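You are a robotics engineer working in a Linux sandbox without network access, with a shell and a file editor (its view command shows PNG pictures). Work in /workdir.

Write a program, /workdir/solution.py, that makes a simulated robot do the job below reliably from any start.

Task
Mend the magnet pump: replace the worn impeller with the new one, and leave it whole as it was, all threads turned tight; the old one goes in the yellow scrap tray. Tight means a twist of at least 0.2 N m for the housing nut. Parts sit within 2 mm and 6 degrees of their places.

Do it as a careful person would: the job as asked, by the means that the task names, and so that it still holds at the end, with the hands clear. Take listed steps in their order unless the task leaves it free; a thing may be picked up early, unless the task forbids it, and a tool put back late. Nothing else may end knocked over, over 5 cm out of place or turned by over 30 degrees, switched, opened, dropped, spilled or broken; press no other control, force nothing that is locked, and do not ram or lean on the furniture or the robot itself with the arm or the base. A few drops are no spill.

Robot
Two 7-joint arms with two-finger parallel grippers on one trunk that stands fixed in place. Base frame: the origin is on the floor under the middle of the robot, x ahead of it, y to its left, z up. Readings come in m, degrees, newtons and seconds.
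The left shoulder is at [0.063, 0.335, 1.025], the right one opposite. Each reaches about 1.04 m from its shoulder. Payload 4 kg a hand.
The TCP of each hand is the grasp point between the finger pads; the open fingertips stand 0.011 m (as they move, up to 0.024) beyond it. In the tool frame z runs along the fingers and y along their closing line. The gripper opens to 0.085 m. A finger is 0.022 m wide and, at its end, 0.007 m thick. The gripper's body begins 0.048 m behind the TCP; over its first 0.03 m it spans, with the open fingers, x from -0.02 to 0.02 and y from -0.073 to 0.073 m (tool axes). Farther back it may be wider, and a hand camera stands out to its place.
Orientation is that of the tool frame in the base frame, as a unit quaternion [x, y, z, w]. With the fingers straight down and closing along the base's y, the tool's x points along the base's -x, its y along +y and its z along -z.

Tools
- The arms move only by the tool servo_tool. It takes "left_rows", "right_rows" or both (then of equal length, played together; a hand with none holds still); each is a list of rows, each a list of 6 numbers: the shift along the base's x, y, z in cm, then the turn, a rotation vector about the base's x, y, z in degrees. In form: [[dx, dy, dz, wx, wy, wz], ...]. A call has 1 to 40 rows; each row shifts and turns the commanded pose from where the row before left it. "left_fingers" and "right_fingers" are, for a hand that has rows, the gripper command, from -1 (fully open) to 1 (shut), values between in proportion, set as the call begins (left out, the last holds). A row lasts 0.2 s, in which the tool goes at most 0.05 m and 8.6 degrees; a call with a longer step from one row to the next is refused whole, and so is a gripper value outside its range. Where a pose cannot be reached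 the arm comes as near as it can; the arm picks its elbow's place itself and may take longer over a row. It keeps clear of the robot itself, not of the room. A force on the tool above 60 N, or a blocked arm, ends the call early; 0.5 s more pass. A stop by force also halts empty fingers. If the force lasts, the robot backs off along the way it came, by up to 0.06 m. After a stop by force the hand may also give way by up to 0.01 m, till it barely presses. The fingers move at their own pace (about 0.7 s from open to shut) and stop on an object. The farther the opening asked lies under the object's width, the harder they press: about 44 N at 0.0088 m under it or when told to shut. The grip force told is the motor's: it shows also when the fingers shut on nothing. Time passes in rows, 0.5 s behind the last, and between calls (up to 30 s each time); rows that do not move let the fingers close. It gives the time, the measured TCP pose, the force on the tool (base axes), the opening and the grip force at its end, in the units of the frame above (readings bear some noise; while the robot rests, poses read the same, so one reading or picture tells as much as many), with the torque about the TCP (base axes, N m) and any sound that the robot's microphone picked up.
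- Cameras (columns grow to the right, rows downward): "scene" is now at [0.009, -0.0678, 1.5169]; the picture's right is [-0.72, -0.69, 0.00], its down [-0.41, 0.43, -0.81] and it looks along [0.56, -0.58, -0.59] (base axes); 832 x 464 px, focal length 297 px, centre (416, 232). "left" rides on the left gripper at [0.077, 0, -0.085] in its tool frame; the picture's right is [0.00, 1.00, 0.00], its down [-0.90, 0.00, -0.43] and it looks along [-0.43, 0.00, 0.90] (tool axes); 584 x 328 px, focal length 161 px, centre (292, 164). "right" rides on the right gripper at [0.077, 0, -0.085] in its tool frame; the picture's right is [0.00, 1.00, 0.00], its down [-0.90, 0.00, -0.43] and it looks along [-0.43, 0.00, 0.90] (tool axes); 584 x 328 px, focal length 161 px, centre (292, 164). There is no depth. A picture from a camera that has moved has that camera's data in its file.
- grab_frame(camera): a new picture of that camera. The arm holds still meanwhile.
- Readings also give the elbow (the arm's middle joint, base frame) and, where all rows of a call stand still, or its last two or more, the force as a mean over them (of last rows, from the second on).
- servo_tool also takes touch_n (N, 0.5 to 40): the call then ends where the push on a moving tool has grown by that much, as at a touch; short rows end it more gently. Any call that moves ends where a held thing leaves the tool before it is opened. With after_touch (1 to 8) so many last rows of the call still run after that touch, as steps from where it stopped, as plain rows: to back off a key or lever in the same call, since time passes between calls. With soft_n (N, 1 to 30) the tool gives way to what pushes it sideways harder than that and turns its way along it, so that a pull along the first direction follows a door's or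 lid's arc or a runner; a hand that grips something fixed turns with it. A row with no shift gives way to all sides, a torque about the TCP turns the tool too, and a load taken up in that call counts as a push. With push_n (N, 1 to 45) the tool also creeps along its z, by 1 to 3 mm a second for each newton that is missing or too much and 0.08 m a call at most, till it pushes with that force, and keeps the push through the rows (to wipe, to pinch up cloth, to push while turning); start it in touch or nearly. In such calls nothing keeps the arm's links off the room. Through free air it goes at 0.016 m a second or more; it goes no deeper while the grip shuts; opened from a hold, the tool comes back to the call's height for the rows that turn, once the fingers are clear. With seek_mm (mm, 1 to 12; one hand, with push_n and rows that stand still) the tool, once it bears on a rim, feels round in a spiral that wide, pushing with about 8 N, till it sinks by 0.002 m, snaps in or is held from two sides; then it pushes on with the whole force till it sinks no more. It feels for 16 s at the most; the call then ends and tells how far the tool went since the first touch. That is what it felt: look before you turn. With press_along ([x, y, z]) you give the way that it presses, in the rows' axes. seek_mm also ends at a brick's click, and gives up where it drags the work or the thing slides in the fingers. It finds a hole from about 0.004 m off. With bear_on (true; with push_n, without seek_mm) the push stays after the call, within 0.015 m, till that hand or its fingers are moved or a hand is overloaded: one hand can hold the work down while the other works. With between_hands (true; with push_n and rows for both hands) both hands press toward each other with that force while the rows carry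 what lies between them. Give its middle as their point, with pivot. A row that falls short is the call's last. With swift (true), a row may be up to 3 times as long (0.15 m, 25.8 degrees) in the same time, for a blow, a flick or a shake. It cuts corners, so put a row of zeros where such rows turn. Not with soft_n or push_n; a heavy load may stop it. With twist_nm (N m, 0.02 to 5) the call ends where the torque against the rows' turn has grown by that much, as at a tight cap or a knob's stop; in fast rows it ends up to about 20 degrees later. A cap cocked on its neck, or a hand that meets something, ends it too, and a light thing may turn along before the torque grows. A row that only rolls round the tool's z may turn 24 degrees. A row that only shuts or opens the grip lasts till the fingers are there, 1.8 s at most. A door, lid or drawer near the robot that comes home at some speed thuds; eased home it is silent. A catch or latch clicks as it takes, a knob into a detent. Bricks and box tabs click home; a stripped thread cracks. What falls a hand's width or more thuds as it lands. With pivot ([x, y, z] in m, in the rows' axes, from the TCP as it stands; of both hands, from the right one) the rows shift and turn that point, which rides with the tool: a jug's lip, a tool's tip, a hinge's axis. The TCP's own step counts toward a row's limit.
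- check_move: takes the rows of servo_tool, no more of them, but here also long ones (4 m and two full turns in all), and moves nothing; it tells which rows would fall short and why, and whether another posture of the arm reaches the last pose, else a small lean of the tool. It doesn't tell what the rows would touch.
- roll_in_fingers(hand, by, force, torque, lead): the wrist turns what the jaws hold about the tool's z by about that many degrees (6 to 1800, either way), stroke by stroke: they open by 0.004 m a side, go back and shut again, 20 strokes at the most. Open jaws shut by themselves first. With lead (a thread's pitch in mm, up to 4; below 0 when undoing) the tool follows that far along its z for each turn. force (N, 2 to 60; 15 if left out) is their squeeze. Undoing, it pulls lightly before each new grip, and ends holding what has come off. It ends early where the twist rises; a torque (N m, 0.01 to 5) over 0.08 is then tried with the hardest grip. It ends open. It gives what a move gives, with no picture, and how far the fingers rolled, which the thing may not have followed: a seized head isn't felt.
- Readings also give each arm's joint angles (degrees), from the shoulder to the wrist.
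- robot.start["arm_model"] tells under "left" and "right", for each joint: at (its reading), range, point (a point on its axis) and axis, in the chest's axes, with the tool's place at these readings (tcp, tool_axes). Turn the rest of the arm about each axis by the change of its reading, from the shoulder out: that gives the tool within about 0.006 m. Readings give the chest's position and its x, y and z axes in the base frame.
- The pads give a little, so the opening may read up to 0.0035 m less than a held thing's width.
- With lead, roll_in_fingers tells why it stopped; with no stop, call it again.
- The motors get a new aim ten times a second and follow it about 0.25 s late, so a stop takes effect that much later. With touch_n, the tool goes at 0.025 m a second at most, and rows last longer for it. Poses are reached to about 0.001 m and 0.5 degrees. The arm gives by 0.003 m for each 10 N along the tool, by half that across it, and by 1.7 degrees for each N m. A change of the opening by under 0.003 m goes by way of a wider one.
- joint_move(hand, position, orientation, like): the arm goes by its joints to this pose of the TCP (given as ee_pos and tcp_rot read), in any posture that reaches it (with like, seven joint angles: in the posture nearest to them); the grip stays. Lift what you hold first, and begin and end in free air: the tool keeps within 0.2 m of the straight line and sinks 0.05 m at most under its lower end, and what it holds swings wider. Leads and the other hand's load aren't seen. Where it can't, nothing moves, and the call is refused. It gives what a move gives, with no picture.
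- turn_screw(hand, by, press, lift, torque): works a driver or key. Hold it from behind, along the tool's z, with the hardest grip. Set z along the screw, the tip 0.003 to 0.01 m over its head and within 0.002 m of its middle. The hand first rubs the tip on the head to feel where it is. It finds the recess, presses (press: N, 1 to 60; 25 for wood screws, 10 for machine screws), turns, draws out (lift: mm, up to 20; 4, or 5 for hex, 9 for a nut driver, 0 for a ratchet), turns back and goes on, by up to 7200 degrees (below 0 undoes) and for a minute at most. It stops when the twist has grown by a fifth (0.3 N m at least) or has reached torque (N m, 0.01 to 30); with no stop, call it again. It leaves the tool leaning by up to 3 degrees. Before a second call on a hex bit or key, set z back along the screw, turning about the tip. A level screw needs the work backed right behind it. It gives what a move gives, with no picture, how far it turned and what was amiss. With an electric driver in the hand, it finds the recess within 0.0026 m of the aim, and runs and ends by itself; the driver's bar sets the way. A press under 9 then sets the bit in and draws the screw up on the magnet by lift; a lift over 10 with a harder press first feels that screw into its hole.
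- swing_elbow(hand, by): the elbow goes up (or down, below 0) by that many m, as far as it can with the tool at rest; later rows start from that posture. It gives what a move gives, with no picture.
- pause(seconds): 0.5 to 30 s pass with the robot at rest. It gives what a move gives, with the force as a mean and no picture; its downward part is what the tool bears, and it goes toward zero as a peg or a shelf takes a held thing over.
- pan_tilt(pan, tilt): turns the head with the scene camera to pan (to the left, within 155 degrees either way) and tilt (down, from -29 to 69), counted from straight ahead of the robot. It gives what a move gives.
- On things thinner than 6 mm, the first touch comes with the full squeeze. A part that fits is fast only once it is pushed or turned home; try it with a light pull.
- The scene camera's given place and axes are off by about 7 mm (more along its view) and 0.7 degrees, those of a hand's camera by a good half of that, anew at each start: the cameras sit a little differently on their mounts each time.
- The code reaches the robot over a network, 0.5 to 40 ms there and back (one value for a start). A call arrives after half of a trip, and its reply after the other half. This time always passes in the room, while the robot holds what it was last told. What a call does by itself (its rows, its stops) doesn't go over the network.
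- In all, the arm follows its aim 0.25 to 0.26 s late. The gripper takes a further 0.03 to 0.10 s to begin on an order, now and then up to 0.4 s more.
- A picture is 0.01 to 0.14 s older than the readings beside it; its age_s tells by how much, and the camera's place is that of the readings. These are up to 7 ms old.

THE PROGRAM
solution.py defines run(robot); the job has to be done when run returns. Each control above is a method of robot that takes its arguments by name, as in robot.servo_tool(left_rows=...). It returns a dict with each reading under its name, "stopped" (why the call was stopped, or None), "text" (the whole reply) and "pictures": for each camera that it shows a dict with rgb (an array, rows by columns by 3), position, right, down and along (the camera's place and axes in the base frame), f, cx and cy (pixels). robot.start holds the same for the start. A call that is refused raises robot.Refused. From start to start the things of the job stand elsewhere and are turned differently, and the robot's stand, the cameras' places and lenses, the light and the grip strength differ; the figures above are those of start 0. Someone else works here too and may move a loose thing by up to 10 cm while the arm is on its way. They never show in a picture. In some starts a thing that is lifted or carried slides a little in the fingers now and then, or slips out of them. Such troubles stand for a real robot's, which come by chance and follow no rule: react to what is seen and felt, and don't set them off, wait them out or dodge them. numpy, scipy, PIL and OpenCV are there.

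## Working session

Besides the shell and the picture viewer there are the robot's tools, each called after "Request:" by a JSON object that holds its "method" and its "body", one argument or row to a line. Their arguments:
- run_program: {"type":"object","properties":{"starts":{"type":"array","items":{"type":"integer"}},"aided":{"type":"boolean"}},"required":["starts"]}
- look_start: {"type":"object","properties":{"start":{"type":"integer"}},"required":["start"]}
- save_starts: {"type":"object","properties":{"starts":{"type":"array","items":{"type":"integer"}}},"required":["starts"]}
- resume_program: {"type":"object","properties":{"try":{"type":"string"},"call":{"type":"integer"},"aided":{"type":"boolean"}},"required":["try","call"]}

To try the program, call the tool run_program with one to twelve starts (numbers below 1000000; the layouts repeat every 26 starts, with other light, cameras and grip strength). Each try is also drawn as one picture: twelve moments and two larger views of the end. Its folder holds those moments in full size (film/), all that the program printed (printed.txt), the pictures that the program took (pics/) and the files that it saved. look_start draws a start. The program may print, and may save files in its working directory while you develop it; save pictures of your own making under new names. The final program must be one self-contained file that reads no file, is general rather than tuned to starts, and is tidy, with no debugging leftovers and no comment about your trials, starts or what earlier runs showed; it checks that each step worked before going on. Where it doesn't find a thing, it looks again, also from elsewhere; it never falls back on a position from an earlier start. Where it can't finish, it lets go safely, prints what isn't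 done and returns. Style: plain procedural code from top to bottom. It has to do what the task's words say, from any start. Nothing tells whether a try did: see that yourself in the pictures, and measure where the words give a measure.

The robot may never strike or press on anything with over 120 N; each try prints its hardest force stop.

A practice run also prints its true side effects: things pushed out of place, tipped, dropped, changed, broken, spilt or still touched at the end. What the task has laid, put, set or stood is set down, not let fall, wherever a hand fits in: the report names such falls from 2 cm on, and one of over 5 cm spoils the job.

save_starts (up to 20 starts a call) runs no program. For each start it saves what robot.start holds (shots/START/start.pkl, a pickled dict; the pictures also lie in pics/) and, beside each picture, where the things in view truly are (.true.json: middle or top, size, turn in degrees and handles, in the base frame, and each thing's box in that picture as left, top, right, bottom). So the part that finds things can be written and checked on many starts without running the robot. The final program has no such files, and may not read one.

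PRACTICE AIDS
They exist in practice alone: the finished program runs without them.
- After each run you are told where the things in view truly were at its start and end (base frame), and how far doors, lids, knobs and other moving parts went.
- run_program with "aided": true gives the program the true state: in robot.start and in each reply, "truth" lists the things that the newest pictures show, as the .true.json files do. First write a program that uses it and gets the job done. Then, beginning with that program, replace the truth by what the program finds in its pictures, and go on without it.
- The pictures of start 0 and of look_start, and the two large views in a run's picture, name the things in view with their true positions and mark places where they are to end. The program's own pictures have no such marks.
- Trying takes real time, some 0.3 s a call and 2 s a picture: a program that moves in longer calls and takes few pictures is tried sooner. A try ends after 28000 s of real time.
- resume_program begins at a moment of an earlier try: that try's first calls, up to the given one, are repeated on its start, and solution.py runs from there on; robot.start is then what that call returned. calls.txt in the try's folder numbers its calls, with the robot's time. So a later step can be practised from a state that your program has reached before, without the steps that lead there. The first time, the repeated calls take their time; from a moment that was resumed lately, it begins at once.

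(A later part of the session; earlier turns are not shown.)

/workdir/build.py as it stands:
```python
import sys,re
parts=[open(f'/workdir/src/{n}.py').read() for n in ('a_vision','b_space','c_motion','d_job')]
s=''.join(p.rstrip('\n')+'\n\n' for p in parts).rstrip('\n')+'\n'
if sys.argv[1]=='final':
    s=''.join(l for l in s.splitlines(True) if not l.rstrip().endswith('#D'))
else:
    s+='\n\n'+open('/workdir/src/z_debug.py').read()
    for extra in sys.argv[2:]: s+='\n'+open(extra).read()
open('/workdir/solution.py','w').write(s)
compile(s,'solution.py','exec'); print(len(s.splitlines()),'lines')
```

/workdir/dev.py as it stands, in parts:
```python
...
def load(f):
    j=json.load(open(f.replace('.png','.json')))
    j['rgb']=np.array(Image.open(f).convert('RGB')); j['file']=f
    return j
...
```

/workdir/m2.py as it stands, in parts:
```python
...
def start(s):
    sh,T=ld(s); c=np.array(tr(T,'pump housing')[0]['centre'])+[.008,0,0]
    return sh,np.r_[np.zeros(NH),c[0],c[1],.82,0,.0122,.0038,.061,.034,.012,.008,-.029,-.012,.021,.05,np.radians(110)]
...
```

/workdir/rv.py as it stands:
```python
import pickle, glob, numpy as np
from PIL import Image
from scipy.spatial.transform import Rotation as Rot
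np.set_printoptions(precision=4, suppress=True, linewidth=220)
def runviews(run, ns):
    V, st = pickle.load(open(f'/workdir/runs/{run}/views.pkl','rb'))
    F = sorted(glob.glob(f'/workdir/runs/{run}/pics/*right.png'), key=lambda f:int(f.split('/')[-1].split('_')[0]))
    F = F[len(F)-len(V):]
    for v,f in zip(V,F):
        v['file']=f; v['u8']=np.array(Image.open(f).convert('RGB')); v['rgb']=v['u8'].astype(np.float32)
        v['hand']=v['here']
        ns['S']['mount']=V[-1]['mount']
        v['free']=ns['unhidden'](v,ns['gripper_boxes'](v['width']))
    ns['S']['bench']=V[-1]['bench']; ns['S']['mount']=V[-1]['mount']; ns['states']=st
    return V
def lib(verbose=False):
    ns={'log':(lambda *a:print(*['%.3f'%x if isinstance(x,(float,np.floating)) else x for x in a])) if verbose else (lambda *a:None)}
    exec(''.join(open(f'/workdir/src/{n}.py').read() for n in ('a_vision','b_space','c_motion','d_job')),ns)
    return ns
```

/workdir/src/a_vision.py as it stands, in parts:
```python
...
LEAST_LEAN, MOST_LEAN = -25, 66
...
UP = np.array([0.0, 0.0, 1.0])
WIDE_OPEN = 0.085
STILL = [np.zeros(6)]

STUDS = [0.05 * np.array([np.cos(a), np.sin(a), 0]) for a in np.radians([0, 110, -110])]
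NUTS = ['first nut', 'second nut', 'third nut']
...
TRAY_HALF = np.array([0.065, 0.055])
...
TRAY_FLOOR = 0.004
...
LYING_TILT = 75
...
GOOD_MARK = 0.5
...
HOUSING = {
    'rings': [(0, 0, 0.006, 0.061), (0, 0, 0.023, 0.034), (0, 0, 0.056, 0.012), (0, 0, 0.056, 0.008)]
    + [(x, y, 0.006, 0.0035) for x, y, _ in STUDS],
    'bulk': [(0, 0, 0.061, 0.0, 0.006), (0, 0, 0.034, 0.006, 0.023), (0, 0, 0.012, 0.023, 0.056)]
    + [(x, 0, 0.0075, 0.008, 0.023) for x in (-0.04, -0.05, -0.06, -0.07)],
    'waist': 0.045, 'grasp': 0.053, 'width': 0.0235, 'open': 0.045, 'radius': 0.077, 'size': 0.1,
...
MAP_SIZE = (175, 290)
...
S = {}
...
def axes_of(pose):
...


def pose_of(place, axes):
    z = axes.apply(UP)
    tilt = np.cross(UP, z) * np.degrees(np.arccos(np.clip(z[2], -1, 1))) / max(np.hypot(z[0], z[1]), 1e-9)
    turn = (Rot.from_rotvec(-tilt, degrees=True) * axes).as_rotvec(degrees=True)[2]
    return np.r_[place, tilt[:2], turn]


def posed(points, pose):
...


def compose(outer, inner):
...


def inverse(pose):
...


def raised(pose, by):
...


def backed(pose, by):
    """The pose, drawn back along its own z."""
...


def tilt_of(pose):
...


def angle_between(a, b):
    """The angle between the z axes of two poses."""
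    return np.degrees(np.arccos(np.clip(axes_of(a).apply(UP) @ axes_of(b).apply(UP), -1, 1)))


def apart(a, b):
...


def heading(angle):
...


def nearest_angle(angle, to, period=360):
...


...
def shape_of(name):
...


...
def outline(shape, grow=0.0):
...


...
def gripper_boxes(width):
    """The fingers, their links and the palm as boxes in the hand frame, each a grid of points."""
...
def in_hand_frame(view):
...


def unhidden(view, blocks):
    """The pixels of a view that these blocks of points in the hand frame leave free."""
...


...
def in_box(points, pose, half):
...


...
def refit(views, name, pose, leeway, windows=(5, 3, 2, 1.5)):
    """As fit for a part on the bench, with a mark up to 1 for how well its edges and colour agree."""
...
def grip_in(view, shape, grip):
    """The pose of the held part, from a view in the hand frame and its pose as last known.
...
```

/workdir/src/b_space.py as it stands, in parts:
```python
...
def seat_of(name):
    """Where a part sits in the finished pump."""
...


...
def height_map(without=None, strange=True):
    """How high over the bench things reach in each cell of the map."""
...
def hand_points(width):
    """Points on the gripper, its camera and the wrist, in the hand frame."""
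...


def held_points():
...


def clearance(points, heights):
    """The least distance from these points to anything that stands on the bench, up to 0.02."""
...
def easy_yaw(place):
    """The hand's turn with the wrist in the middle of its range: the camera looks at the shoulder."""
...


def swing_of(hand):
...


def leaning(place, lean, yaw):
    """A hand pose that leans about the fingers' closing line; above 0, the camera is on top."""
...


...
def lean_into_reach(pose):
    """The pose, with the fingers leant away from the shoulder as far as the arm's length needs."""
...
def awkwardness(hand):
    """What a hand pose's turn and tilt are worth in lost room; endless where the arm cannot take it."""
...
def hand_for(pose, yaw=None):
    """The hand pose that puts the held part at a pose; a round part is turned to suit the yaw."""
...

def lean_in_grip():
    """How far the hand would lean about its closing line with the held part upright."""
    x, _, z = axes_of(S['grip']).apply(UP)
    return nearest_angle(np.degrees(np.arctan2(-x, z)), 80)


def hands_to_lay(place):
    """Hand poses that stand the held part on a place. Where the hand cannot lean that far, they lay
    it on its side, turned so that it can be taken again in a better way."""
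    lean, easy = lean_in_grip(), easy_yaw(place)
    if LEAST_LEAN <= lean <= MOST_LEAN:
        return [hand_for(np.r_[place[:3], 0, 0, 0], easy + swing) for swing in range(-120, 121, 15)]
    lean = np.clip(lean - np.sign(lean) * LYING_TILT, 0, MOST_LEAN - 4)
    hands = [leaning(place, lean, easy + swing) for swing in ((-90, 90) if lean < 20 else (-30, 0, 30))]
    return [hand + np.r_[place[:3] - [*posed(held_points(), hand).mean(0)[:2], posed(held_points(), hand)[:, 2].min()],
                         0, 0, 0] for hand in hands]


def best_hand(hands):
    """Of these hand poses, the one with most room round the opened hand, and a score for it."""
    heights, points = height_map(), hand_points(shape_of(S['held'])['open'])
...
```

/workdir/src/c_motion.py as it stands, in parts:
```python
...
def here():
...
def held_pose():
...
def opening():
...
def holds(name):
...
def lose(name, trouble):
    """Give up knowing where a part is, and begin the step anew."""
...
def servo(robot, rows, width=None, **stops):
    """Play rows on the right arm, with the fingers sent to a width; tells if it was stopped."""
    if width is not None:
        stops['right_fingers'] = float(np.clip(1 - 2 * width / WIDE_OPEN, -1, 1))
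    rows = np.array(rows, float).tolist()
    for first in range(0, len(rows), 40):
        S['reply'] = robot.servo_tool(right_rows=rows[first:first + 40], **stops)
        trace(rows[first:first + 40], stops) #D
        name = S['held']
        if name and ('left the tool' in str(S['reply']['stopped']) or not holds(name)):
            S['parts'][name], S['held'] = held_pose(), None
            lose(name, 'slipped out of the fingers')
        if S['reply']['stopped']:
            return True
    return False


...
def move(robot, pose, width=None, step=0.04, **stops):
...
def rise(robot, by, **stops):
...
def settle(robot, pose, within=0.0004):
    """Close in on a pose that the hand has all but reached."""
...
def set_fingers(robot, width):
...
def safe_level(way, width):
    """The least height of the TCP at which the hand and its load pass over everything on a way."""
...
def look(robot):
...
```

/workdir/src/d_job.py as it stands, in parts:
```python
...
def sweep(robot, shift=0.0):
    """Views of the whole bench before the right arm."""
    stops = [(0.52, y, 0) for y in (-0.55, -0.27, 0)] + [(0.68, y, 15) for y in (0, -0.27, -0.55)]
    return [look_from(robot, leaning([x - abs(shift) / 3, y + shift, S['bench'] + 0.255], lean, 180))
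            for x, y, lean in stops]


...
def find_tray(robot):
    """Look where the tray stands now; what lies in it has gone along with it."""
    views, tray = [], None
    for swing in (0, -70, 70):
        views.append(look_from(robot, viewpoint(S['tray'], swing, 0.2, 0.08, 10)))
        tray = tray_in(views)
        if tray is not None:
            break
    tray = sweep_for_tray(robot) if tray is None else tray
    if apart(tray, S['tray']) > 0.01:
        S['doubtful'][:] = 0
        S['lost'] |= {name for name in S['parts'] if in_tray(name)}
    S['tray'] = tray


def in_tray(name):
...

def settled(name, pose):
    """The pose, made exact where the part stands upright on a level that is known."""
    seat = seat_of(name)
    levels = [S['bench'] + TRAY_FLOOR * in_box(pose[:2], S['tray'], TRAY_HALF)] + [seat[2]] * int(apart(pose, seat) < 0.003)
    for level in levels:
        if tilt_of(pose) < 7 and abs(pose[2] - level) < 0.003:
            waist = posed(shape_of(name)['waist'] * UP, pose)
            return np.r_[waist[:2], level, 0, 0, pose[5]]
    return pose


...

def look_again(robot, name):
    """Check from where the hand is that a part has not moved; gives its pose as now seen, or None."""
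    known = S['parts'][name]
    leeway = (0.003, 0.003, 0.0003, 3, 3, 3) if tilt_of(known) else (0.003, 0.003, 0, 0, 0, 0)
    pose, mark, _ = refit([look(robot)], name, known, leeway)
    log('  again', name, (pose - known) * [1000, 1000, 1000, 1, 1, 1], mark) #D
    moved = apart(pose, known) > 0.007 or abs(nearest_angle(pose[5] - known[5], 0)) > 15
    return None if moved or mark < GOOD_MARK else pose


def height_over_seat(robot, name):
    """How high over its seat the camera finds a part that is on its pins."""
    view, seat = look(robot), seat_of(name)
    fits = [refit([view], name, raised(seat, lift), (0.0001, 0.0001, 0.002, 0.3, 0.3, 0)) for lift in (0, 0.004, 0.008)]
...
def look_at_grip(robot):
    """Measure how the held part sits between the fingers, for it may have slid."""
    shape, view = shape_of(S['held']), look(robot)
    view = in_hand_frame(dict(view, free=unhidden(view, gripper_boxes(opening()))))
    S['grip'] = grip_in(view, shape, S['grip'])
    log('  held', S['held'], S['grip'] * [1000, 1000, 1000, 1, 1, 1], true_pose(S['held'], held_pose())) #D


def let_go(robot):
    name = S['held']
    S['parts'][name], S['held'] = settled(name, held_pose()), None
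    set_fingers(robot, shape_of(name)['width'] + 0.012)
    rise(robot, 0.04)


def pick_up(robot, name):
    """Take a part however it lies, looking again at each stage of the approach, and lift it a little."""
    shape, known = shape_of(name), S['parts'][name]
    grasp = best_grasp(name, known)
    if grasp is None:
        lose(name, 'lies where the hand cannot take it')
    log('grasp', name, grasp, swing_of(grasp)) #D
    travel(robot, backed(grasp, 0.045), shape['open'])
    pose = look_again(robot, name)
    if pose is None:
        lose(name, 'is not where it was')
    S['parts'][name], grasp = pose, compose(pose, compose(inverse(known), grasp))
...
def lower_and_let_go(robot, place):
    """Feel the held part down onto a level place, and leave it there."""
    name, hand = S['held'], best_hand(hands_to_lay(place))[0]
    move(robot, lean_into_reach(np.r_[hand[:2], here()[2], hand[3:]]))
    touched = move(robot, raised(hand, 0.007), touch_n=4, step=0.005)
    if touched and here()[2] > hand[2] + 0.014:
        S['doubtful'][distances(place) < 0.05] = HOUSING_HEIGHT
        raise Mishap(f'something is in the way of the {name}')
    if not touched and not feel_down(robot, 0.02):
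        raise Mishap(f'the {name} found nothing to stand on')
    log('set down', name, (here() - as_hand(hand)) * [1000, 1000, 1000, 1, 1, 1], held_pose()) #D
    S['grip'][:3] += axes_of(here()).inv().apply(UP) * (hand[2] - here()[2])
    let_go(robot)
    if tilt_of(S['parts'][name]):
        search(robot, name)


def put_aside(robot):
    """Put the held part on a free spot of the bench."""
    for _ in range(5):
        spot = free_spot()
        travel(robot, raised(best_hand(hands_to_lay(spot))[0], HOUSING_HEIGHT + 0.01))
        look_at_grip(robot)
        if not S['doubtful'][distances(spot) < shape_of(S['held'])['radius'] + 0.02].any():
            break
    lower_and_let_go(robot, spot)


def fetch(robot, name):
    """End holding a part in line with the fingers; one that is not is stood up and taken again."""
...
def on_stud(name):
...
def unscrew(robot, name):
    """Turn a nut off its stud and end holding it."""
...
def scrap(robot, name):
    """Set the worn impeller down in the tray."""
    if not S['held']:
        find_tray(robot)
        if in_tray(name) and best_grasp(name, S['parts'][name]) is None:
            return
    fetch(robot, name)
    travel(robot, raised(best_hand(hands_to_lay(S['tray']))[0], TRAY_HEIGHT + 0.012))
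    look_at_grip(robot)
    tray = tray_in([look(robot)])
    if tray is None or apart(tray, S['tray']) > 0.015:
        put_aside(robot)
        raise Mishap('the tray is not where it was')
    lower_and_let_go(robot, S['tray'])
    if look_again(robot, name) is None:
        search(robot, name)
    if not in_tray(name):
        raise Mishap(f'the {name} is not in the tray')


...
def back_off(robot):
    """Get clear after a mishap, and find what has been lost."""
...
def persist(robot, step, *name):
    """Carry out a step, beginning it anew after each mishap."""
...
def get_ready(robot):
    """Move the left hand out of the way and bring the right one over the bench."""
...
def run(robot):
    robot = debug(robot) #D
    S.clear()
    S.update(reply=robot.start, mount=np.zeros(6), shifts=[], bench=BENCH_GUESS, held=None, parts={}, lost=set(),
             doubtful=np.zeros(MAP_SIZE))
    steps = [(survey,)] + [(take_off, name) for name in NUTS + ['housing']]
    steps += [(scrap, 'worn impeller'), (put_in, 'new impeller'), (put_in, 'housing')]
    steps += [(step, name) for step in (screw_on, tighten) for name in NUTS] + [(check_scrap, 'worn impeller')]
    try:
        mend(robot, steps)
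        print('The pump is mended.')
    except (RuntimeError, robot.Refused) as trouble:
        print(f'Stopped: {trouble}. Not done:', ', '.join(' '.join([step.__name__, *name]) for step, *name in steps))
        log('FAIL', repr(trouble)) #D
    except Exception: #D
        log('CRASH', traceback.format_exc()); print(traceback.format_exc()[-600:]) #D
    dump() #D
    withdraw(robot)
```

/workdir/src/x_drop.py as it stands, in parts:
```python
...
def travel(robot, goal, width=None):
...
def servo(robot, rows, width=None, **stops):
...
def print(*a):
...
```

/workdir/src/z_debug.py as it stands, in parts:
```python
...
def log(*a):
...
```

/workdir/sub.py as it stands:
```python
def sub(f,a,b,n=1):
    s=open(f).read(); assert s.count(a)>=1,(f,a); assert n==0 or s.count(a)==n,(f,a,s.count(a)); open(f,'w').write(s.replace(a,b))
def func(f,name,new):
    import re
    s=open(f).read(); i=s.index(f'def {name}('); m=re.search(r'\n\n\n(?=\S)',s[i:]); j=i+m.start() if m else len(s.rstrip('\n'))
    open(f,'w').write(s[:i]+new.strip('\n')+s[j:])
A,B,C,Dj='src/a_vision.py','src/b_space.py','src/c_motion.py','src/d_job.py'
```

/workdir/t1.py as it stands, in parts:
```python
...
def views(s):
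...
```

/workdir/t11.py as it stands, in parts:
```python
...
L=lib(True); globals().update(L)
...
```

```bash
cd /workdir && cp -r src src_v2a && cat > e1.py <<'E'
from sub import *
func(A,'pose_of','''
def pose_of(place, axes):
    turn = nearest_angle(2 * np.degrees(np.arctan2(*axes.as_quat()[2:])), 0)
    return np.r_[place, (axes * Rot.from_euler('z', -turn, degrees=True)).as_rotvec(degrees=True)[:2], turn]
''')
sub(A,'''def angle_between(a, b):''','''def is_level(pose):
    """Whether a pose is exactly upright or upside down."""
    return abs(nearest_angle(tilt_of(pose), 0, 180)) < 0.01


def angle_between(a, b):''')
func(B,'best_grasp','''
def grasps_of(name, pose):
    """Hand poses that take a part, each with a cost: round its waist, the more in line with it the
    better, or, where it lies, across its bulk in any way."""
    shape = shape_of(name)
    reach = shape['grasp'] - shape['waist']
    yaws = np.degrees(np.arctan2(pose[4], pose[3])) + 90 - pose[5] if tilt_of(pose) else easy_yaw(pose) - pose[5]
    yaws, leans = yaws + np.arange(0, 360, 15), [*range(-100, -40, 5), *range(-40, 40, 2), *range(40, 220, 5)]
    if shape is HOUSING:
        yaws, leans = range(75, 286, 15), range(-30, 45, 3)
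    for yaw in yaws:
        for lean in leans:
            depth = 0.3 * shape['radius'] * abs(np.sin(np.radians(lean))) * (shape is not HOUSING)
            cost = 0.0006 * min(abs(lean), 10) + 0.0001 * abs(lean) + 0.0001 * abs(yaw - 180) * (shape is HOUSING)
            cost += 0.0004 * max(lean - MOST_LEAN + 4, LEAST_LEAN + 4 - lean, 0)
            yield cost, compose(pose, backed(leaning(shape['waist'] * UP, lean, yaw), reach - depth))
    if shape is not HOUSING and not is_level(pose):
        bulk = posed(outline(shape), pose)
        for yaw in easy_yaw(pose) + np.arange(-135, 136, 15):
            across = (bulk - bulk.mean(0)) @ heading(yaw + 90)
            middle = bulk.mean(0) + heading(yaw + 90) * (across.min() + across.max()) / 2
            for lean in range(-20, 61, 10):
                yield 0.035, backed(leaning(middle, lean, yaw), reach)


def best_grasp(name, pose):
    """The grasp with most room and least cost that is not like one that has missed; None if there is none."""
    shape, heights = shape_of(name), height_map(name)
    floor = max(posed(outline(shape), pose)[:, 2].min(), S['bench'])
    points = np.vstack([hand_points(shape['open']), *gripper_boxes(shape['width'])[:2]])
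    least = np.where(points[:, 2] < 0.02, floor + 0.0015, S['bench'] + 0.01)
    options = [(cost + awkwardness(hand), hand) for cost, hand in grasps_of(name, pose)]
    best = (-np.inf, None)
    for cost, hand in sorted(options, key=lambda pair: pair[0]):
        if 0.02 - cost <= best[0]:
            break
        lift = max((least - posed(points, hand)[:, 2]).max(), 0)
        if lift > 0.005:
            continue
        hand = raised(hand, lift)
        rooms = np.array([clearance(posed(points, backed(hand, back)), heights) for back in (0, 0.006, 0.02, 0.04)])
        turns = np.array([(axes_of(hand) * axes_of(other).inv()).magnitude() for other in S['missed']])
        cost += 3 * lift + 0.05 * (rooms < 0.001).sum() + 0.04 * np.exp(-(turns / 0.4) ** 2).sum()
        best = max(best, (rooms.min() - cost, hand), key=lambda pair: pair[0])
    log('  best grasp', best[0]) #D
    return best[1]
''')
func(B,'lean_in_grip','''
def is_square(grip):
    """Whether the fingers close square to the axis of a part that they hold so."""
    return abs(axes_of(grip).apply(UP)[1]) < 0.15
''')
func(B,'hands_to_lay','''
def hands_to_lay(place):
    """Hand poses that stand the held part on a place. Where the hand cannot lean that far, they lay
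    it on its side, turned so that it can be taken again in a better way."""
    (x, y, z), easy = axes_of(S['grip']).apply(UP), easy_yaw(place)
    if is_square(S['grip']) and LEAST_LEAN <= np.degrees(np.arctan2(-x, z)) <= MOST_LEAN:
        return [hand_for(np.r_[place[:3], 0, 0, 0], easy + swing) for swing in range(-120, 121, 15)]
    lean = min(range(0, MOST_LEAN - 3, 2),
               key=lambda lean: abs(tilt_of(compose(leaning(place, lean, 0), S['grip'])) - LYING_TILT) + 0.3 * lean)
    swings = np.array([-90, 90]) - np.degrees(np.arctan2(y, x)) if lean < 20 else (-30, 0, 30)
    hands = [leaning(place, lean, easy + swing) for swing in swings]
    loads = [posed(held_points(), hand) for hand in hands]
    return [hand + np.r_[place[:3] - [*load.mean(0)[:2], load[:, 2].min()], 0, 0, 0] for hand, load in zip(hands, loads)]
''')
sub(C,"or not holds(name)):","or opening() < LEAST_HOLD):")
sub(A,"WIDE_OPEN = 0.085\n","WIDE_OPEN = 0.085\nLEAST_HOLD = 0.007\n")
func(C,'look_from','''
def go_over(robot, pose, width=None):
    """Go to a pose, or to as far over it as it takes to keep clear."""
    travel(robot, np.r_[pose[:2], safe_level([pose], max(opening(), width or 0)), pose[3:]], width)


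def look_from(robot, pose, width=None):
    go_over(robot, pose, width)
    return look(robot)
''')
func(Dj,'settled','''
def settled(name, pose):
    """The pose, made exact where the part stands on its foot or its head on a level that is known."""
    shape, seat, tilt = shape_of(name), seat_of(name), 180 * (tilt_of(pose) > 90)
    levels = [S['bench'] + TRAY_FLOOR * in_box(pose[:2], S['tray'], TRAY_HALF)] + [seat[2]] * int(apart(pose, seat) < 0.003)
    for foot in np.array(levels) + outline(shape)[:, 2].max() * (tilt > 0):
        if abs(tilt_of(pose) - tilt) < 7 and abs(pose[2] - foot) < 0.003:
            return np.r_[posed(shape['waist'] * UP, pose)[:2], foot, tilt, 0, pose[5]]
    return pose
''')
sub(Dj,"""                S['doubtful'][:] = 0
                return
""","""                S['doubtful'][:] = 0
                if apart(pose, last) > 0.015:
                    S['missed'] = []
                return
""")
func(Dj,'look_again','''
def look_again(robot, name):
    """Check from where the hand is that a part has not moved; gives its pose as now seen, or None."""
    known, waist = S['parts'][name], shape_of(name)['waist'] * UP
    leeway = (0.003, 0.003, 0, 0, 0, 0) if is_level(known) else (0.003, 0.003, 0.0003, 3, 3, 3)
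    pose, mark, _ = refit([look(robot)], name, known, leeway)
    shift = (posed(waist, pose) - posed(waist, known))[:2]
    turn = nearest_angle(pose[5] - known[5], 0) * (name == 'housing')
    log('  again', name, shift * 1000, turn, mark) #D
    if np.linalg.norm(shift) > 0.007 or abs(turn) > 15 or mark < GOOD_MARK:
        return None
    return known + np.r_[shift, 0, 0, 0, turn]
''')
sub(Dj,"""    shape, view = shape_of(S['held']), look(robot)
    view = in_hand_frame(dict(view, free=unhidden(view, gripper_boxes(opening()))))
    S['grip'] = grip_in(view, shape, S['grip'])
""","""    shape, view = shape_of(S['held']), look(robot)
    view = in_hand_frame(dict(view, free=unhidden(view, gripper_boxes(opening()))))
    # A round part that is held aslant is seen too nearly end on; it is only ever set down by touch.
    if shape is HOUSING or tilt_of(S['grip']) < 12:
        S['grip'] = grip_in(view, shape, S['grip'])
""")
sub(Dj,"set_fingers(robot, shape_of(name)['width'] + 0.012)","set_fingers(robot, opening() + 0.013)")
func(Dj,'pick_up','''
def feel_to(robot, pose):
    """Go to a pose with care; tells whether the hand got there, or all but."""
    return not move(robot, pose, touch_n=4, step=0.005) or np.linalg.norm((here() - pose)[:3]) < 0.003


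def pick_up(robot, name):
    """Take a part however it lies, looking again at each stage of the approach, and lift it a little."""
    shape, known = shape_of(name), S['parts'][name]
    grasp = best_grasp(name, known)
    if grasp is None:
        lose(name, 'lies where the hand cannot take it')
    log('grasp', name, grasp, swing_of(grasp), compose(inverse(grasp), known)) #D
    S['missed'].append(grasp)
    go_over(robot, backed(grasp, 0.045), shape['open'])
    pose = look_again(robot, name)
    if pose is None:
        lose(name, 'is not where it was')
    S['parts'][name], grasp = pose, compose(pose, compose(inverse(known), grasp))
    if not (feel_to(robot, lean_into_reach(backed(grasp, 0.035))) and feel_to(robot, grasp)):
        lose(name, 'could not be reached')
    pose = look_again(robot, name)
    if pose is None or apart(pose, S['parts'][name]) > 0.004:
        lose(name, 'is not where it was')
    settle(robot, grasp)
    servo(robot, STILL * 4, 0)
    grip = compose(inverse(here()), S['parts'][name])
    if is_square(grip):
        grip[1] = 0
    if opening() < LEAST_HOLD or is_square(grip) and not holds(name):
        set_fingers(robot, shape['open'])
        lose(name, 'was not gripped well')
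    S['held'], S['grip'] = name, grip
    look_at_grip(robot) #D
    if rise(robot, 0.02, touch_n=15, step=0.005):
        let_go(robot)
        lose(name, 'is stuck')
    S['missed'] = []
    look_at_grip(robot)
''')
sub(Dj,"""    for _ in range(5):
        if S['held']:
            put_aside""","""    for _ in range(7):
        if S['held']:
            put_aside""")
sub(Dj,"if in_tray(name) and best_grasp(name, S['parts'][name]) is None:","if in_tray(name) and (len(S['missed']) > 1 or best_grasp(name, S['parts'][name]) is None):")
sub(Dj,"doubtful=np.zeros(MAP_SIZE))","missed=[], doubtful=np.zeros(MAP_SIZE))")
E
python3 e1.py && cat > t14.py <<'E'
from t11 import *
L['log']=lambda *a:None
for run,call,name in (('019_start0',506,'new impeller'),('019_start2',470,'new impeller'),('019_start7',574,'first nut'),('019_start9',123,'first nut'),('019_start5',127,'first nut'),('019_start11',236,'second nut'),('019_start13',310,'third nut'),('019_start14',606,'third nut'),('019_start15',443,'worn impeller'),('019_start4',375,'housing'),('019_start4',556,'first nut'),('019_start4',589,'first nut'),('019_start0',389,'housing'),('019_start16',568,'housing')):
    V,st=pickle.load(open(f'runs/{run}/views.pkl','rb')); S.clear(); S.update(pickle.loads(st[min(c for c in st if c>=call)])); S['missed']=[]
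    pose=settled(name,S['parts'][name]); print(run,name,pose)
    for k in range(3):
        t=time.time(); L['log']=lambda *a:print('   score %.4f'%a[1],end=' ')
        g=best_grasp(name,pose)
        if g is None: print('NONE'); break
        S['missed'].append(g); grip=compose(inverse(g),pose); a=axes_of(grip).apply(UP)
        S['held'],S['grip']=name,grip; h=hands_to_lay(np.array([.65,-.3,.725])); S['held']=None
        print(g,'swing %.0f tilt %.0f'%(swing_of(g),tilt_of(g)),'axis',a.round(2),'lay lean %.0f'%tilt_of(h[0]),'part tilt %.0f'%tilt_of(compose(h[0],grip)),len(h),'%.1fs'%(time.time()-t))
E
python3 t14.py
```

```text
019_start0 new impeller [  0.9138  -0.1407   0.7691 180.       0.     145.4239]
   score -inf NONE
019_start2 new impeller [  0.7383  -0.049    0.7446  23.9738 -72.2188  -5.8987]
   score -0.0172 [  0.717   -0.0568   0.7661   0.       0.     277.5043] swing 75 tilt 0 axis [ 0.18 -0.95  0.24] lay lean 0 part tilt 76 2 1.7s
   score -0.0182 [ 0.717  -0.0568  0.7661  0.      0.     97.5043] swing -105 tilt 0 axis [-0.18  0.95  0.24] lay lean 0 part tilt 76 2 1.9s
   score -0.0272 [  0.7129  -0.0569   0.7661   0.       0.     232.5043] swing 30 tilt 0 axis [ 0.8  -0.54  0.24] lay lean 0 part tilt 76 2 2.8s
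019_start7 first nut [ 0.6746 -0.1697  0.731  -8.7591 72.5518  6.0158]
   score -0.0233 [   0.6969   -0.1632    0.7554  -14.4218    1.9356 -177.8921] swing -13 tilt 15 axis [-0.94 -0.    0.34] lay lean 0 part tilt 70 2 2.3s
   score -0.0262 [  0.6893  -0.1677   0.7555   0.       0.     269.6157] swing 75 tilt 0 axis [-0.12  0.95  0.29] lay lean 0 part tilt 73 2 2.8s
   score -0.0357 [ 0.6893 -0.1677  0.7555  0.      0.     89.6157] swing -105 tilt 0 axis [ 0.12 -0.95  0.29] lay lean 0 part tilt 73 2 3.2s
019_start9 first nut [  0.7542  -0.1453   0.8014 -77.8997 -31.8374   1.2957]
   score -0.0346 [  0.7458  -0.133    0.8223   4.9847  -8.6691 209.899 ] swing 14 tilt 10 axis [-0.15 -0.99  0.08] lay lean 0 part tilt 86 2 1.3s
   score -0.0491 [  0.7417  -0.1373   0.82    21.1758 -21.2506 224.899 ] swing 29 tilt 30 axis [-0.38 -0.92 -0.1 ] lay lean 54 part tilt 76 3 1.3s
   score -0.0798 [  0.7462  -0.1328   0.8223   7.0586  -7.0835 224.899 ] swing 29 tilt 10 axis [-0.4  -0.92  0.03] lay lean 34 part tilt 76 3 1.3s
019_start5 first nut [  0.7302  -0.0436   0.7541 180.       0.     120.2183]
   score -0.0582 [   0.7298   -0.0453    0.751     4.8296   -1.2941 -105.    ] swing 52 tilt 5 axis [ 0.09 -0.   -1.  ] lay lean 62 part tilt 123 3 0.6s
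   score -0.0697 [  0.7258  -0.0392   0.7525 -14.1421 -14.1421 -45.    ] swing 111 tilt 20 axis [-0.34  0.   -0.94] lay lean 62 part tilt 98 3 1.0s
   score -0.0736 [   0.7288   -0.0445    0.751     2.5      -4.3301 -150.    ] swing 7 tilt 5 axis [ 0.09 -0.   -1.  ] lay lean 62 part tilt 123 3 1.0s
019_start11 second nut [  0.6545  -0.1612   0.7541 180.       0.      21.9117]
   score -0.0553 [  0.6545  -0.1595   0.751   -5.      -0.     -90.    ] swing 74 tilt 5 axis [-0.09  0.   -1.  ] lay lean 62 part tilt 113 3 1.4s
   score -0.0690 [ 0.6545 -0.1595  0.751  -5.     -0.     90.    ] swing -106 tilt 5 axis [ 0.09 -0.   -1.  ] lay lean 62 part tilt 123 3 2.6s
   score -0.0696 [   0.6545   -0.1612    0.7506   -0.        0.     -165.    ] swing -1 tilt 0 axis [-0.  0. -1.] lay lean 62 part tilt 118 3 2.7s
019_start13 third nut [  0.6726  -0.3298   0.7543 180.       0.     162.8051]
   score -0.1242 [  0.6749  -0.3321   0.7518   7.0711   7.0711 135.    ] swing -45 tilt 10 axis [-0.17  0.   -0.98] lay lean 62 part tilt 108 3 1.5s
   score -0.1433 [  0.6749  -0.3321   0.7518   7.0711   7.0711 -45.    ] swing 135 tilt 10 axis [ 0.17 -0.   -0.98] lay lean 62 part tilt 128 3 1.5s
   score -0.1444 [   0.6663   -0.3298    0.7526    0.      -20.     -180.    ] swing -0 tilt 20 axis [ 0.34 -0.   -0.94] lay lean 62 part tilt 138 3 1.5s
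019_start14 third nut [  0.6784  -0.27     0.7536 180.       0.     -29.5226]
   score -0.0731 [ 0.6784 -0.27    0.7501  0.      0.     90.    ] swing -96 tilt 0 axis [-0. -0. -1.] lay lean 62 part tilt 118 3 4.0s
   score -0.1131 [ 0.6784 -0.27    0.7501  0.      0.     90.    ] swing -96 tilt 0 axis [-0. -0. -1.] lay lean 62 part tilt 118 3 4.1s
   score -0.1531 [ 0.6784 -0.27    0.7501  0.      0.     90.    ] swing -96 tilt 0 axis [-0. -0. -1.] lay lean 62 part tilt 118 3 4.1s
019_start15 worn impeller [  0.7416  -0.1732   0.8027 -75.1709  -6.829   -5.4126]
   score -0.0077 [  0.7382  -0.1358   0.8199  -5.458   -0.4958 -84.8091] swing 79 tilt 5 axis [-0.94  0.    0.34] lay lean 0 part tilt 70 2 0.3s
   score -0.0163 [  0.7385  -0.1498   0.8245   0.       0.     162.9554] swing -32 tilt 0 axis [ 0.37 -0.9   0.25] lay lean 0 part tilt 75 2 0.4s
   score -0.0187 [  0.7361  -0.1309   0.8202 -35.0207 -13.4728 -93.2483] swing 70 tilt 38 axis [-0.64  0.    0.77] lay lean 40 part tilt 0 17 0.5s
019_start4 housing [  0.7566  -0.2122   0.7699  34.8163  31.6921 -27.7965]
   score 0.0067 [  0.778   -0.2385   0.8083  13.8388  -5.241  146.5736] swing -41 tilt 15 axis [-0.67 -0.    0.74] lay lean 42 part tilt 0 17 0.1s
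   score 0.0029 [   0.7771   -0.2419    0.8062   42.3568  -13.4486 -178.8925] swing -6 tilt 44 axis [-0.67  0.    0.74] lay lean 42 part tilt 0 17 0.2s
   score -0.0233 [  0.7786  -0.2401   0.8077  26.0388  -1.2902 159.5655] swing -28 tilt 26 axis [-0.54  0.    0.84] lay lean 33 part tilt 0 17 0.3s
019_start4 first nut [  0.7187  -0.0429   0.7307  49.046  -52.2256  20.2959]
   score -0.0168 [  0.7061  -0.054    0.7556   0.       0.     263.5538] swing 60 tilt 0 axis [ 0.72 -0.61  0.31] lay lean 4 part tilt 75 2 1.5s
   score -0.0269 [  0.7051  -0.0475   0.7544 -18.3337  -7.9922 113.5538] swing -90 tilt 20 axis [-0.41  0.89  0.19] lay lean 10 part tilt 75 2 2.9s
   score -0.0301 [  0.7078  -0.0536   0.7556   0.       0.     293.5538] swing 90 tilt 0 axis [ 0.32 -0.89  0.31] lay lean 8 part tilt 74 2 3.0s
019_start4 first nut [ 0.7603 -0.1596  0.7973  0.      0.      0.0347]
   score 0.0044 [  0.759   -0.1596   0.8395  -0.0926  -3.9989 178.6729] swing -15 tilt 4 axis [-0.07 -0.    1.  ] lay lean 4 part tilt 0 17 1.5s
   score 0.0006 [   0.7593   -0.1606    0.8395    2.7622   -2.8932 -136.3271] swing 30 tilt 4 axis [-0.07  0.    1.  ] lay lean 4 part tilt 0 17 2.0s
   score -0.0026 [  0.7589  -0.1582   0.8393  -4.3398  -4.1432 133.6729] swing -60 tilt 6 axis [-0.1   0.    0.99] lay lean 6 part tilt 0 17 2.3s
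019_start0 housing [ 0.6883 -0.4064  0.746   7.6567 18.1156 -9.3593]
   score 0.0134 [  0.7036  -0.4132   0.7963   6.1938   9.2255 170.2792] swing -2 tilt 11 axis [-0.16 -0.    0.99] lay lean 9 part tilt 0 17 0.1s
   score 0.0043 [   0.7038   -0.4141    0.7961   12.9273   10.6618 -145.6835] swing 42 tilt 17 axis [-0.16 -0.    0.99] lay lean 9 part tilt 0 17 0.2s
   score 0.0042 [  0.7038  -0.412    0.7963  -2.1207  11.0494 126.7131] swing -46 tilt 11 axis [-0.21  0.    0.98] lay lean 12 part tilt 0 17 0.2s
019_start16 housing [ 0.7217 -0.2904  0.773  28.6391  4.4763 16.0679]
   score 0.0181 [   0.7257   -0.3158    0.8194   28.6391    4.4763 -163.9321] swing 15 tilt 29 axis [ 0. -0.  1.] lay lean 0 part tilt 0 17 0.1s
   score 0.0114 [  0.7257  -0.3158   0.8194  28.6391   4.4763 151.0679] swing -30 tilt 29 axis [0. 0. 1.] lay lean 0 part tilt 0 17 0.1s
   score 0.0088 [   0.7257   -0.3158    0.8194   28.6391    4.4763 -118.9321] swing 60 tilt 29 axis [ 0. -0.  1.] lay lean 0 part tilt 0 17 0.1s
```

```bash
cd /workdir && cat > e2.py <<'E'
from sub import *
func(B,'grasps_of','''
def grasps_of(name, pose):
    """Hand poses that take a part, each with a cost: round its waist (its foot if it is upside down),
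    the more in line with it the better, or, where it lies, across its bulk in any way."""
    shape = shape_of(name)
    waist, reach = shape['waist'] * UP * (1 if tilt_of(pose) < 150 else 0.2), shape['grasp'] - shape['waist']
    level = np.degrees(np.arctan2(pose[4], pose[3])) + 90 if tilt_of(pose) else easy_yaw(pose)
    yaws = level - pose[5] + np.arange(0, 360, 15)
    leans = [*range(-100, -40, 5), *range(-40, 40, 2), *range(40, 240, 5)]
    if shape is HOUSING:
        yaws, leans = range(75, 286, 15), range(-30, 45, 3)
    for yaw in yaws:
        for lean in leans:
            depth = 0.3 * shape['radius'] * abs(np.sin(np.radians(lean))) * (shape is not HOUSING)
            cost = 0.0006 * min(abs(lean), 10) + 0.0001 * abs(lean) + 0.0001 * abs(yaw - 180) * (shape is HOUSING)
            cost += 0.0004 * max(lean - MOST_LEAN + 4, LEAST_LEAN + 4 - lean, 0)
            yield cost, compose(pose, backed(leaning(waist, lean, yaw), reach - depth))
    if shape is not HOUSING and not is_level(pose):
        bulk = posed(outline(shape), pose)
        for turn in range(0, 360, 15):
            across = (bulk - bulk.mean(0)) @ heading(level + turn + 90)
            middle = bulk.mean(0) + heading(level + turn + 90) * (across.min() + across.max()) / 2
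            for lean in range(-20, 61, 10):
                yield 0.03 + 0.012 * abs(heading(2 * turn)[1]), backed(leaning(middle, lean, level + turn), reach)
''')
sub(B,"- LYING_TILT) + 0.3 * lean)","- LYING_TILT) + 0.7 * lean)")
sub(Dj,"if opening() < LEAST_HOLD or is_square(grip) and not holds(name):","if opening() < LEAST_HOLD or tilt_of(grip) < 12 and not holds(name):")
E
python3 e2.py && sed -i 's/for k in range(3)/for k in range(2)/' t14.py && python3 t14.py
```

```text
019_start0 new impeller [  0.9138  -0.1407   0.7691 180.       0.     145.4239]
   score -0.0570 [  0.9093  -0.1453   0.7691  28.2843 -28.2843  45.    ] swing -147 tilt 40 axis [-0.64  0.   -0.77] lay lean 62 part tilt 78 3 0.3s
   score -0.0638 [  0.9078  -0.1373   0.7718 -25.     -43.3013 -30.    ] swing 137 tilt 50 axis [-0.77 -0.   -0.64] lay lean 54 part tilt 76 3 0.3s
019_start2 new impeller [  0.7383  -0.049    0.7446  23.9738 -72.2188  -5.8987]
   score -0.0168 [  0.7171  -0.056    0.7661   0.       0.     288.3641] swing 86 tilt 0 axis [-0.   -0.97  0.24] lay lean 0 part tilt 76 2 1.6s
   score -0.0170 [  0.7171  -0.056    0.7661   0.       0.     108.3641] swing -94 tilt 0 axis [-0.    0.97  0.24] lay lean 0 part tilt 76 2 1.6s
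019_start7 first nut [ 0.6746 -0.1697  0.731  -8.7591 72.5518  6.0158]
   score -0.0233 [   0.6969   -0.1632    0.7554  -14.4218    1.9356 -177.8921] swing -13 tilt 15 axis [-0.94 -0.    0.34] lay lean 0 part tilt 70 2 1.7s
   score -0.0247 [  0.6892  -0.168    0.7555   0.       0.     276.884 ] swing 82 tilt 0 axis [0.   0.96 0.29] lay lean 0 part tilt 73 2 2.1s
019_start9 first nut [  0.7542  -0.1453   0.8014 -77.8997 -31.8374   1.2957]
   score -0.0368 [  0.7435  -0.1349   0.8215  12.1002 -15.9243 217.2297] swing 21 tilt 20 axis [-0.28 -0.96  0.01] lay lean 0 part tilt 90 2 1.2s
   score -0.0532 [ 0.7463 -0.1326  0.8223  7.9047 -6.125  52.2297] swing -144 tilt 10 axis [0.51 0.86 0.01] lay lean 0 part tilt 89 2 1.3s
019_start5 first nut [  0.7302  -0.0436   0.7541 180.       0.     120.2183]
   score -0.0442 [  0.7225  -0.0359   0.7625 -28.2843 -28.2843 -45.    ] swing 111 tilt 40 axis [-0.64 -0.   -0.77] lay lean 62 part tilt 78 3 0.3s
   score -0.0553 [   0.7294   -0.0451    0.7686    4.3301   -2.5    -120.    ] swing 37 tilt 5 axis [ 0.09  0.   -1.  ] lay lean 62 part tilt 123 3 0.8s
019_start11 second nut [  0.6545  -0.1612   0.7541 180.       0.      21.9117]
   score -0.0476 [  0.6545  -0.1503   0.7626 -40.      -0.     -90.    ] swing 73 tilt 40 axis [-0.64  0.   -0.77] lay lean 62 part tilt 78 3 1.2s
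   score -0.0556 [  0.6545  -0.1595   0.7686  -5.      -0.     -90.    ] swing 74 tilt 5 axis [-0.09  0.   -1.  ] lay lean 62 part tilt 113 3 2.1s
019_start13 third nut [  0.6726  -0.3298   0.7543 180.       0.     162.8051]
   score -0.0617 [  0.6779  -0.3351   0.7659  17.6777  17.6777 135.    ] swing -45 tilt 25 axis [-0.42  0.   -0.91] lay lean 62 part tilt 93 3 1.6s
   score -0.0733 [  0.6672  -0.3244   0.7659 -17.6777 -17.6777 -45.    ] swing 134 tilt 25 axis [-0.42  0.   -0.91] lay lean 62 part tilt 93 3 2.1s
019_start14 third nut [  0.6784  -0.27     0.7536 180.       0.     -29.5226]
   score -0.0686 [  0.6801  -0.2728   0.7675   8.6603   5.     120.    ] swing -65 tilt 10 axis [-0.17 -0.   -0.98] lay lean 62 part tilt 108 3 3.9s
   score -0.0710 [  0.6768  -0.2672   0.7675  -8.6603  -5.     -60.    ] swing 114 tilt 10 axis [-0.17  0.   -0.98] lay lean 62 part tilt 108 3 4.2s
019_start15 worn impeller [  0.7416  -0.1732   0.8027 -75.1709  -6.829   -5.4126]
   score -0.0077 [  0.7382  -0.1358   0.8199  -5.458   -0.4958 -84.8091] swing 79 tilt 5 axis [-0.94  0.    0.34] lay lean 0 part tilt 70 2 0.3s
   score -0.0149 [  0.7345  -0.1514   0.8236   1.8095 -19.918  185.1909] swing -10 tilt 20 axis [-0.09 -0.97  0.24] lay lean 0 part tilt 76 2 0.4s
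019_start4 housing [  0.7566  -0.2122   0.7699  34.8163  31.6921 -27.7965]
   score 0.0067 [  0.778   -0.2385   0.8083  13.8388  -5.241  146.5736] swing -41 tilt 15 axis [-0.67 -0.    0.74] lay lean 42 part tilt 0 17 0.1s
   score 0.0029 [   0.7771   -0.2419    0.8062   42.3568  -13.4486 -178.8925] swing -6 tilt 44 axis [-0.67  0.    0.74] lay lean 42 part tilt 0 17 0.2s
019_start4 first nut [  0.7187  -0.0429   0.7307  49.046  -52.2256  20.2959]
   score -0.0240 [  0.7064  -0.0541   0.7556   0.       0.     268.2017] swing 65 tilt 0 axis [ 0.67 -0.67  0.31] lay lean 4 part tilt 74 2 2.0s
   score -0.0246 [  0.7056  -0.0505   0.7553  -7.2895  -6.8457 133.2017] swing -70 tilt 10 axis [-0.05  0.95  0.31] lay lean 0 part tilt 72 2 2.0s
019_start4 first nut [ 0.7603 -0.1596  0.7973  0.      0.      0.0347]
   score 0.0044 [  0.759   -0.1596   0.8395  -0.0926  -3.9989 178.6729] swing -15 tilt 4 axis [-0.07 -0.    1.  ] lay lean 4 part tilt 0 17 1.5s
   score 0.0006 [   0.7593   -0.1606    0.8395    2.7622   -2.8932 -136.3271] swing 30 tilt 4 axis [-0.07  0.    1.  ] lay lean 4 part tilt 0 17 2.0s
019_start0 housing [ 0.6883 -0.4064  0.746   7.6567 18.1156 -9.3593]
   score 0.0134 [  0.7036  -0.4132   0.7963   6.1938   9.2255 170.2792] swing -2 tilt 11 axis [-0.16 -0.    0.99] lay lean 9 part tilt 0 17 0.1s
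   score 0.0043 [   0.7038   -0.4141    0.7961   12.9273   10.6618 -145.6835] swing 42 tilt 17 axis [-0.16 -0.    0.99] lay lean 9 part tilt 0 17 0.1s
019_start16 housing [ 0.7217 -0.2904  0.773  28.6391  4.4763 16.0679]
   score 0.0181 [   0.7257   -0.3158    0.8194   28.6391    4.4763 -163.9321] swing 15 tilt 29 axis [ 0. -0.  1.] lay lean 0 part tilt 0 17 0.1s
   score 0.0114 [  0.7257  -0.3158   0.8194  28.6391   4.4763 151.0679] swing -30 tilt 29 axis [0. 0. 1.] lay lean 0 part tilt 0 17 0.1s
```

```bash
cd /workdir && cat > src/x_toss.py <<'E'
import random
SALT = 'b'
def toss(robot, name, rng):
    u = rng.random(); a = rng.uniform(0, 360)
    place = S['tray'][:3] + rng.uniform(0, 0.08) * heading(a) if u < 0.15 else S['pump'][:3] + rng.uniform(0.0, 0.14) * heading(a)
    place[0] = np.clip(place[0], 0.60, 0.77); place[1] = min(place[1], S['pump'][1] + 0.12)
    hand = leaning(place, rng.uniform(0, 15 if name == 'housing' else 40), easy_yaw(place) + rng.uniform(-40, 40)); hand[2] = S['bench']
    hand[2] = safe_level([hand], opening()) + rng.uniform(0, 0.025)
    travel(robot, hand)
    log('DROP', name, held_pose())
    S['parts'][name], S['held'] = held_pose(), None
    S['lost'].add(name); set_fingers(robot, opening() + 0.015)
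def regain(robot, name):
    if name in S['lost']: back_off(robot)
    if name in NUTS and on_stud(name): unscrew(robot, name)
    fetch(robot, name)
def mend(robot, steps):
    rng = random.Random(str(robot.start['right_joint angles']) + str(robot.start['pictures']['scene']['f']) + SALT)
    get_ready(robot); persist(robot, survey)
    u = rng.random(); out = []
    if u < 0.3:
        for n in NUTS: persist(robot, take_off, n)
        names = ['housing'] * 9
    elif u < 0.55: names = ['new impeller'] * 12 + ['first nut'] * 9
    else: names = ['first nut'] * 12 + ['new impeller'] * 9
    dead = set()
    for name in names:
        if name in dead or S['reply']['t'] > 1150: continue
        try:
            if S['held'] != name:
                if S['held']: persist(robot, put_aside)
                persist(robot, regain, name)
            toss(robot, name, rng); t = S['reply']['t']
            persist(robot, regain, name); log('REGAINED', name, S['reply']['t'] - t); out.append(round(S['reply']['t'] - t))
        except (RuntimeError, robot.Refused) as e:
            log('GAVEUP', name, repr(e)); dead.add(name); out.append(name + ': ' + str(e)); S['lost'].discard(name); S['missed'] = []
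            if S['held']: break
    __import__('builtins').print(names[0], out)
def print(*a):
    if not str(a[0]).startswith(('Trying', 'The pump', 't')): __import__('builtins').print(*[str(x)[:600] for x in a][:2])
E
python3 build.py dev src/x_toss.py
```

```text
1572 lines
```

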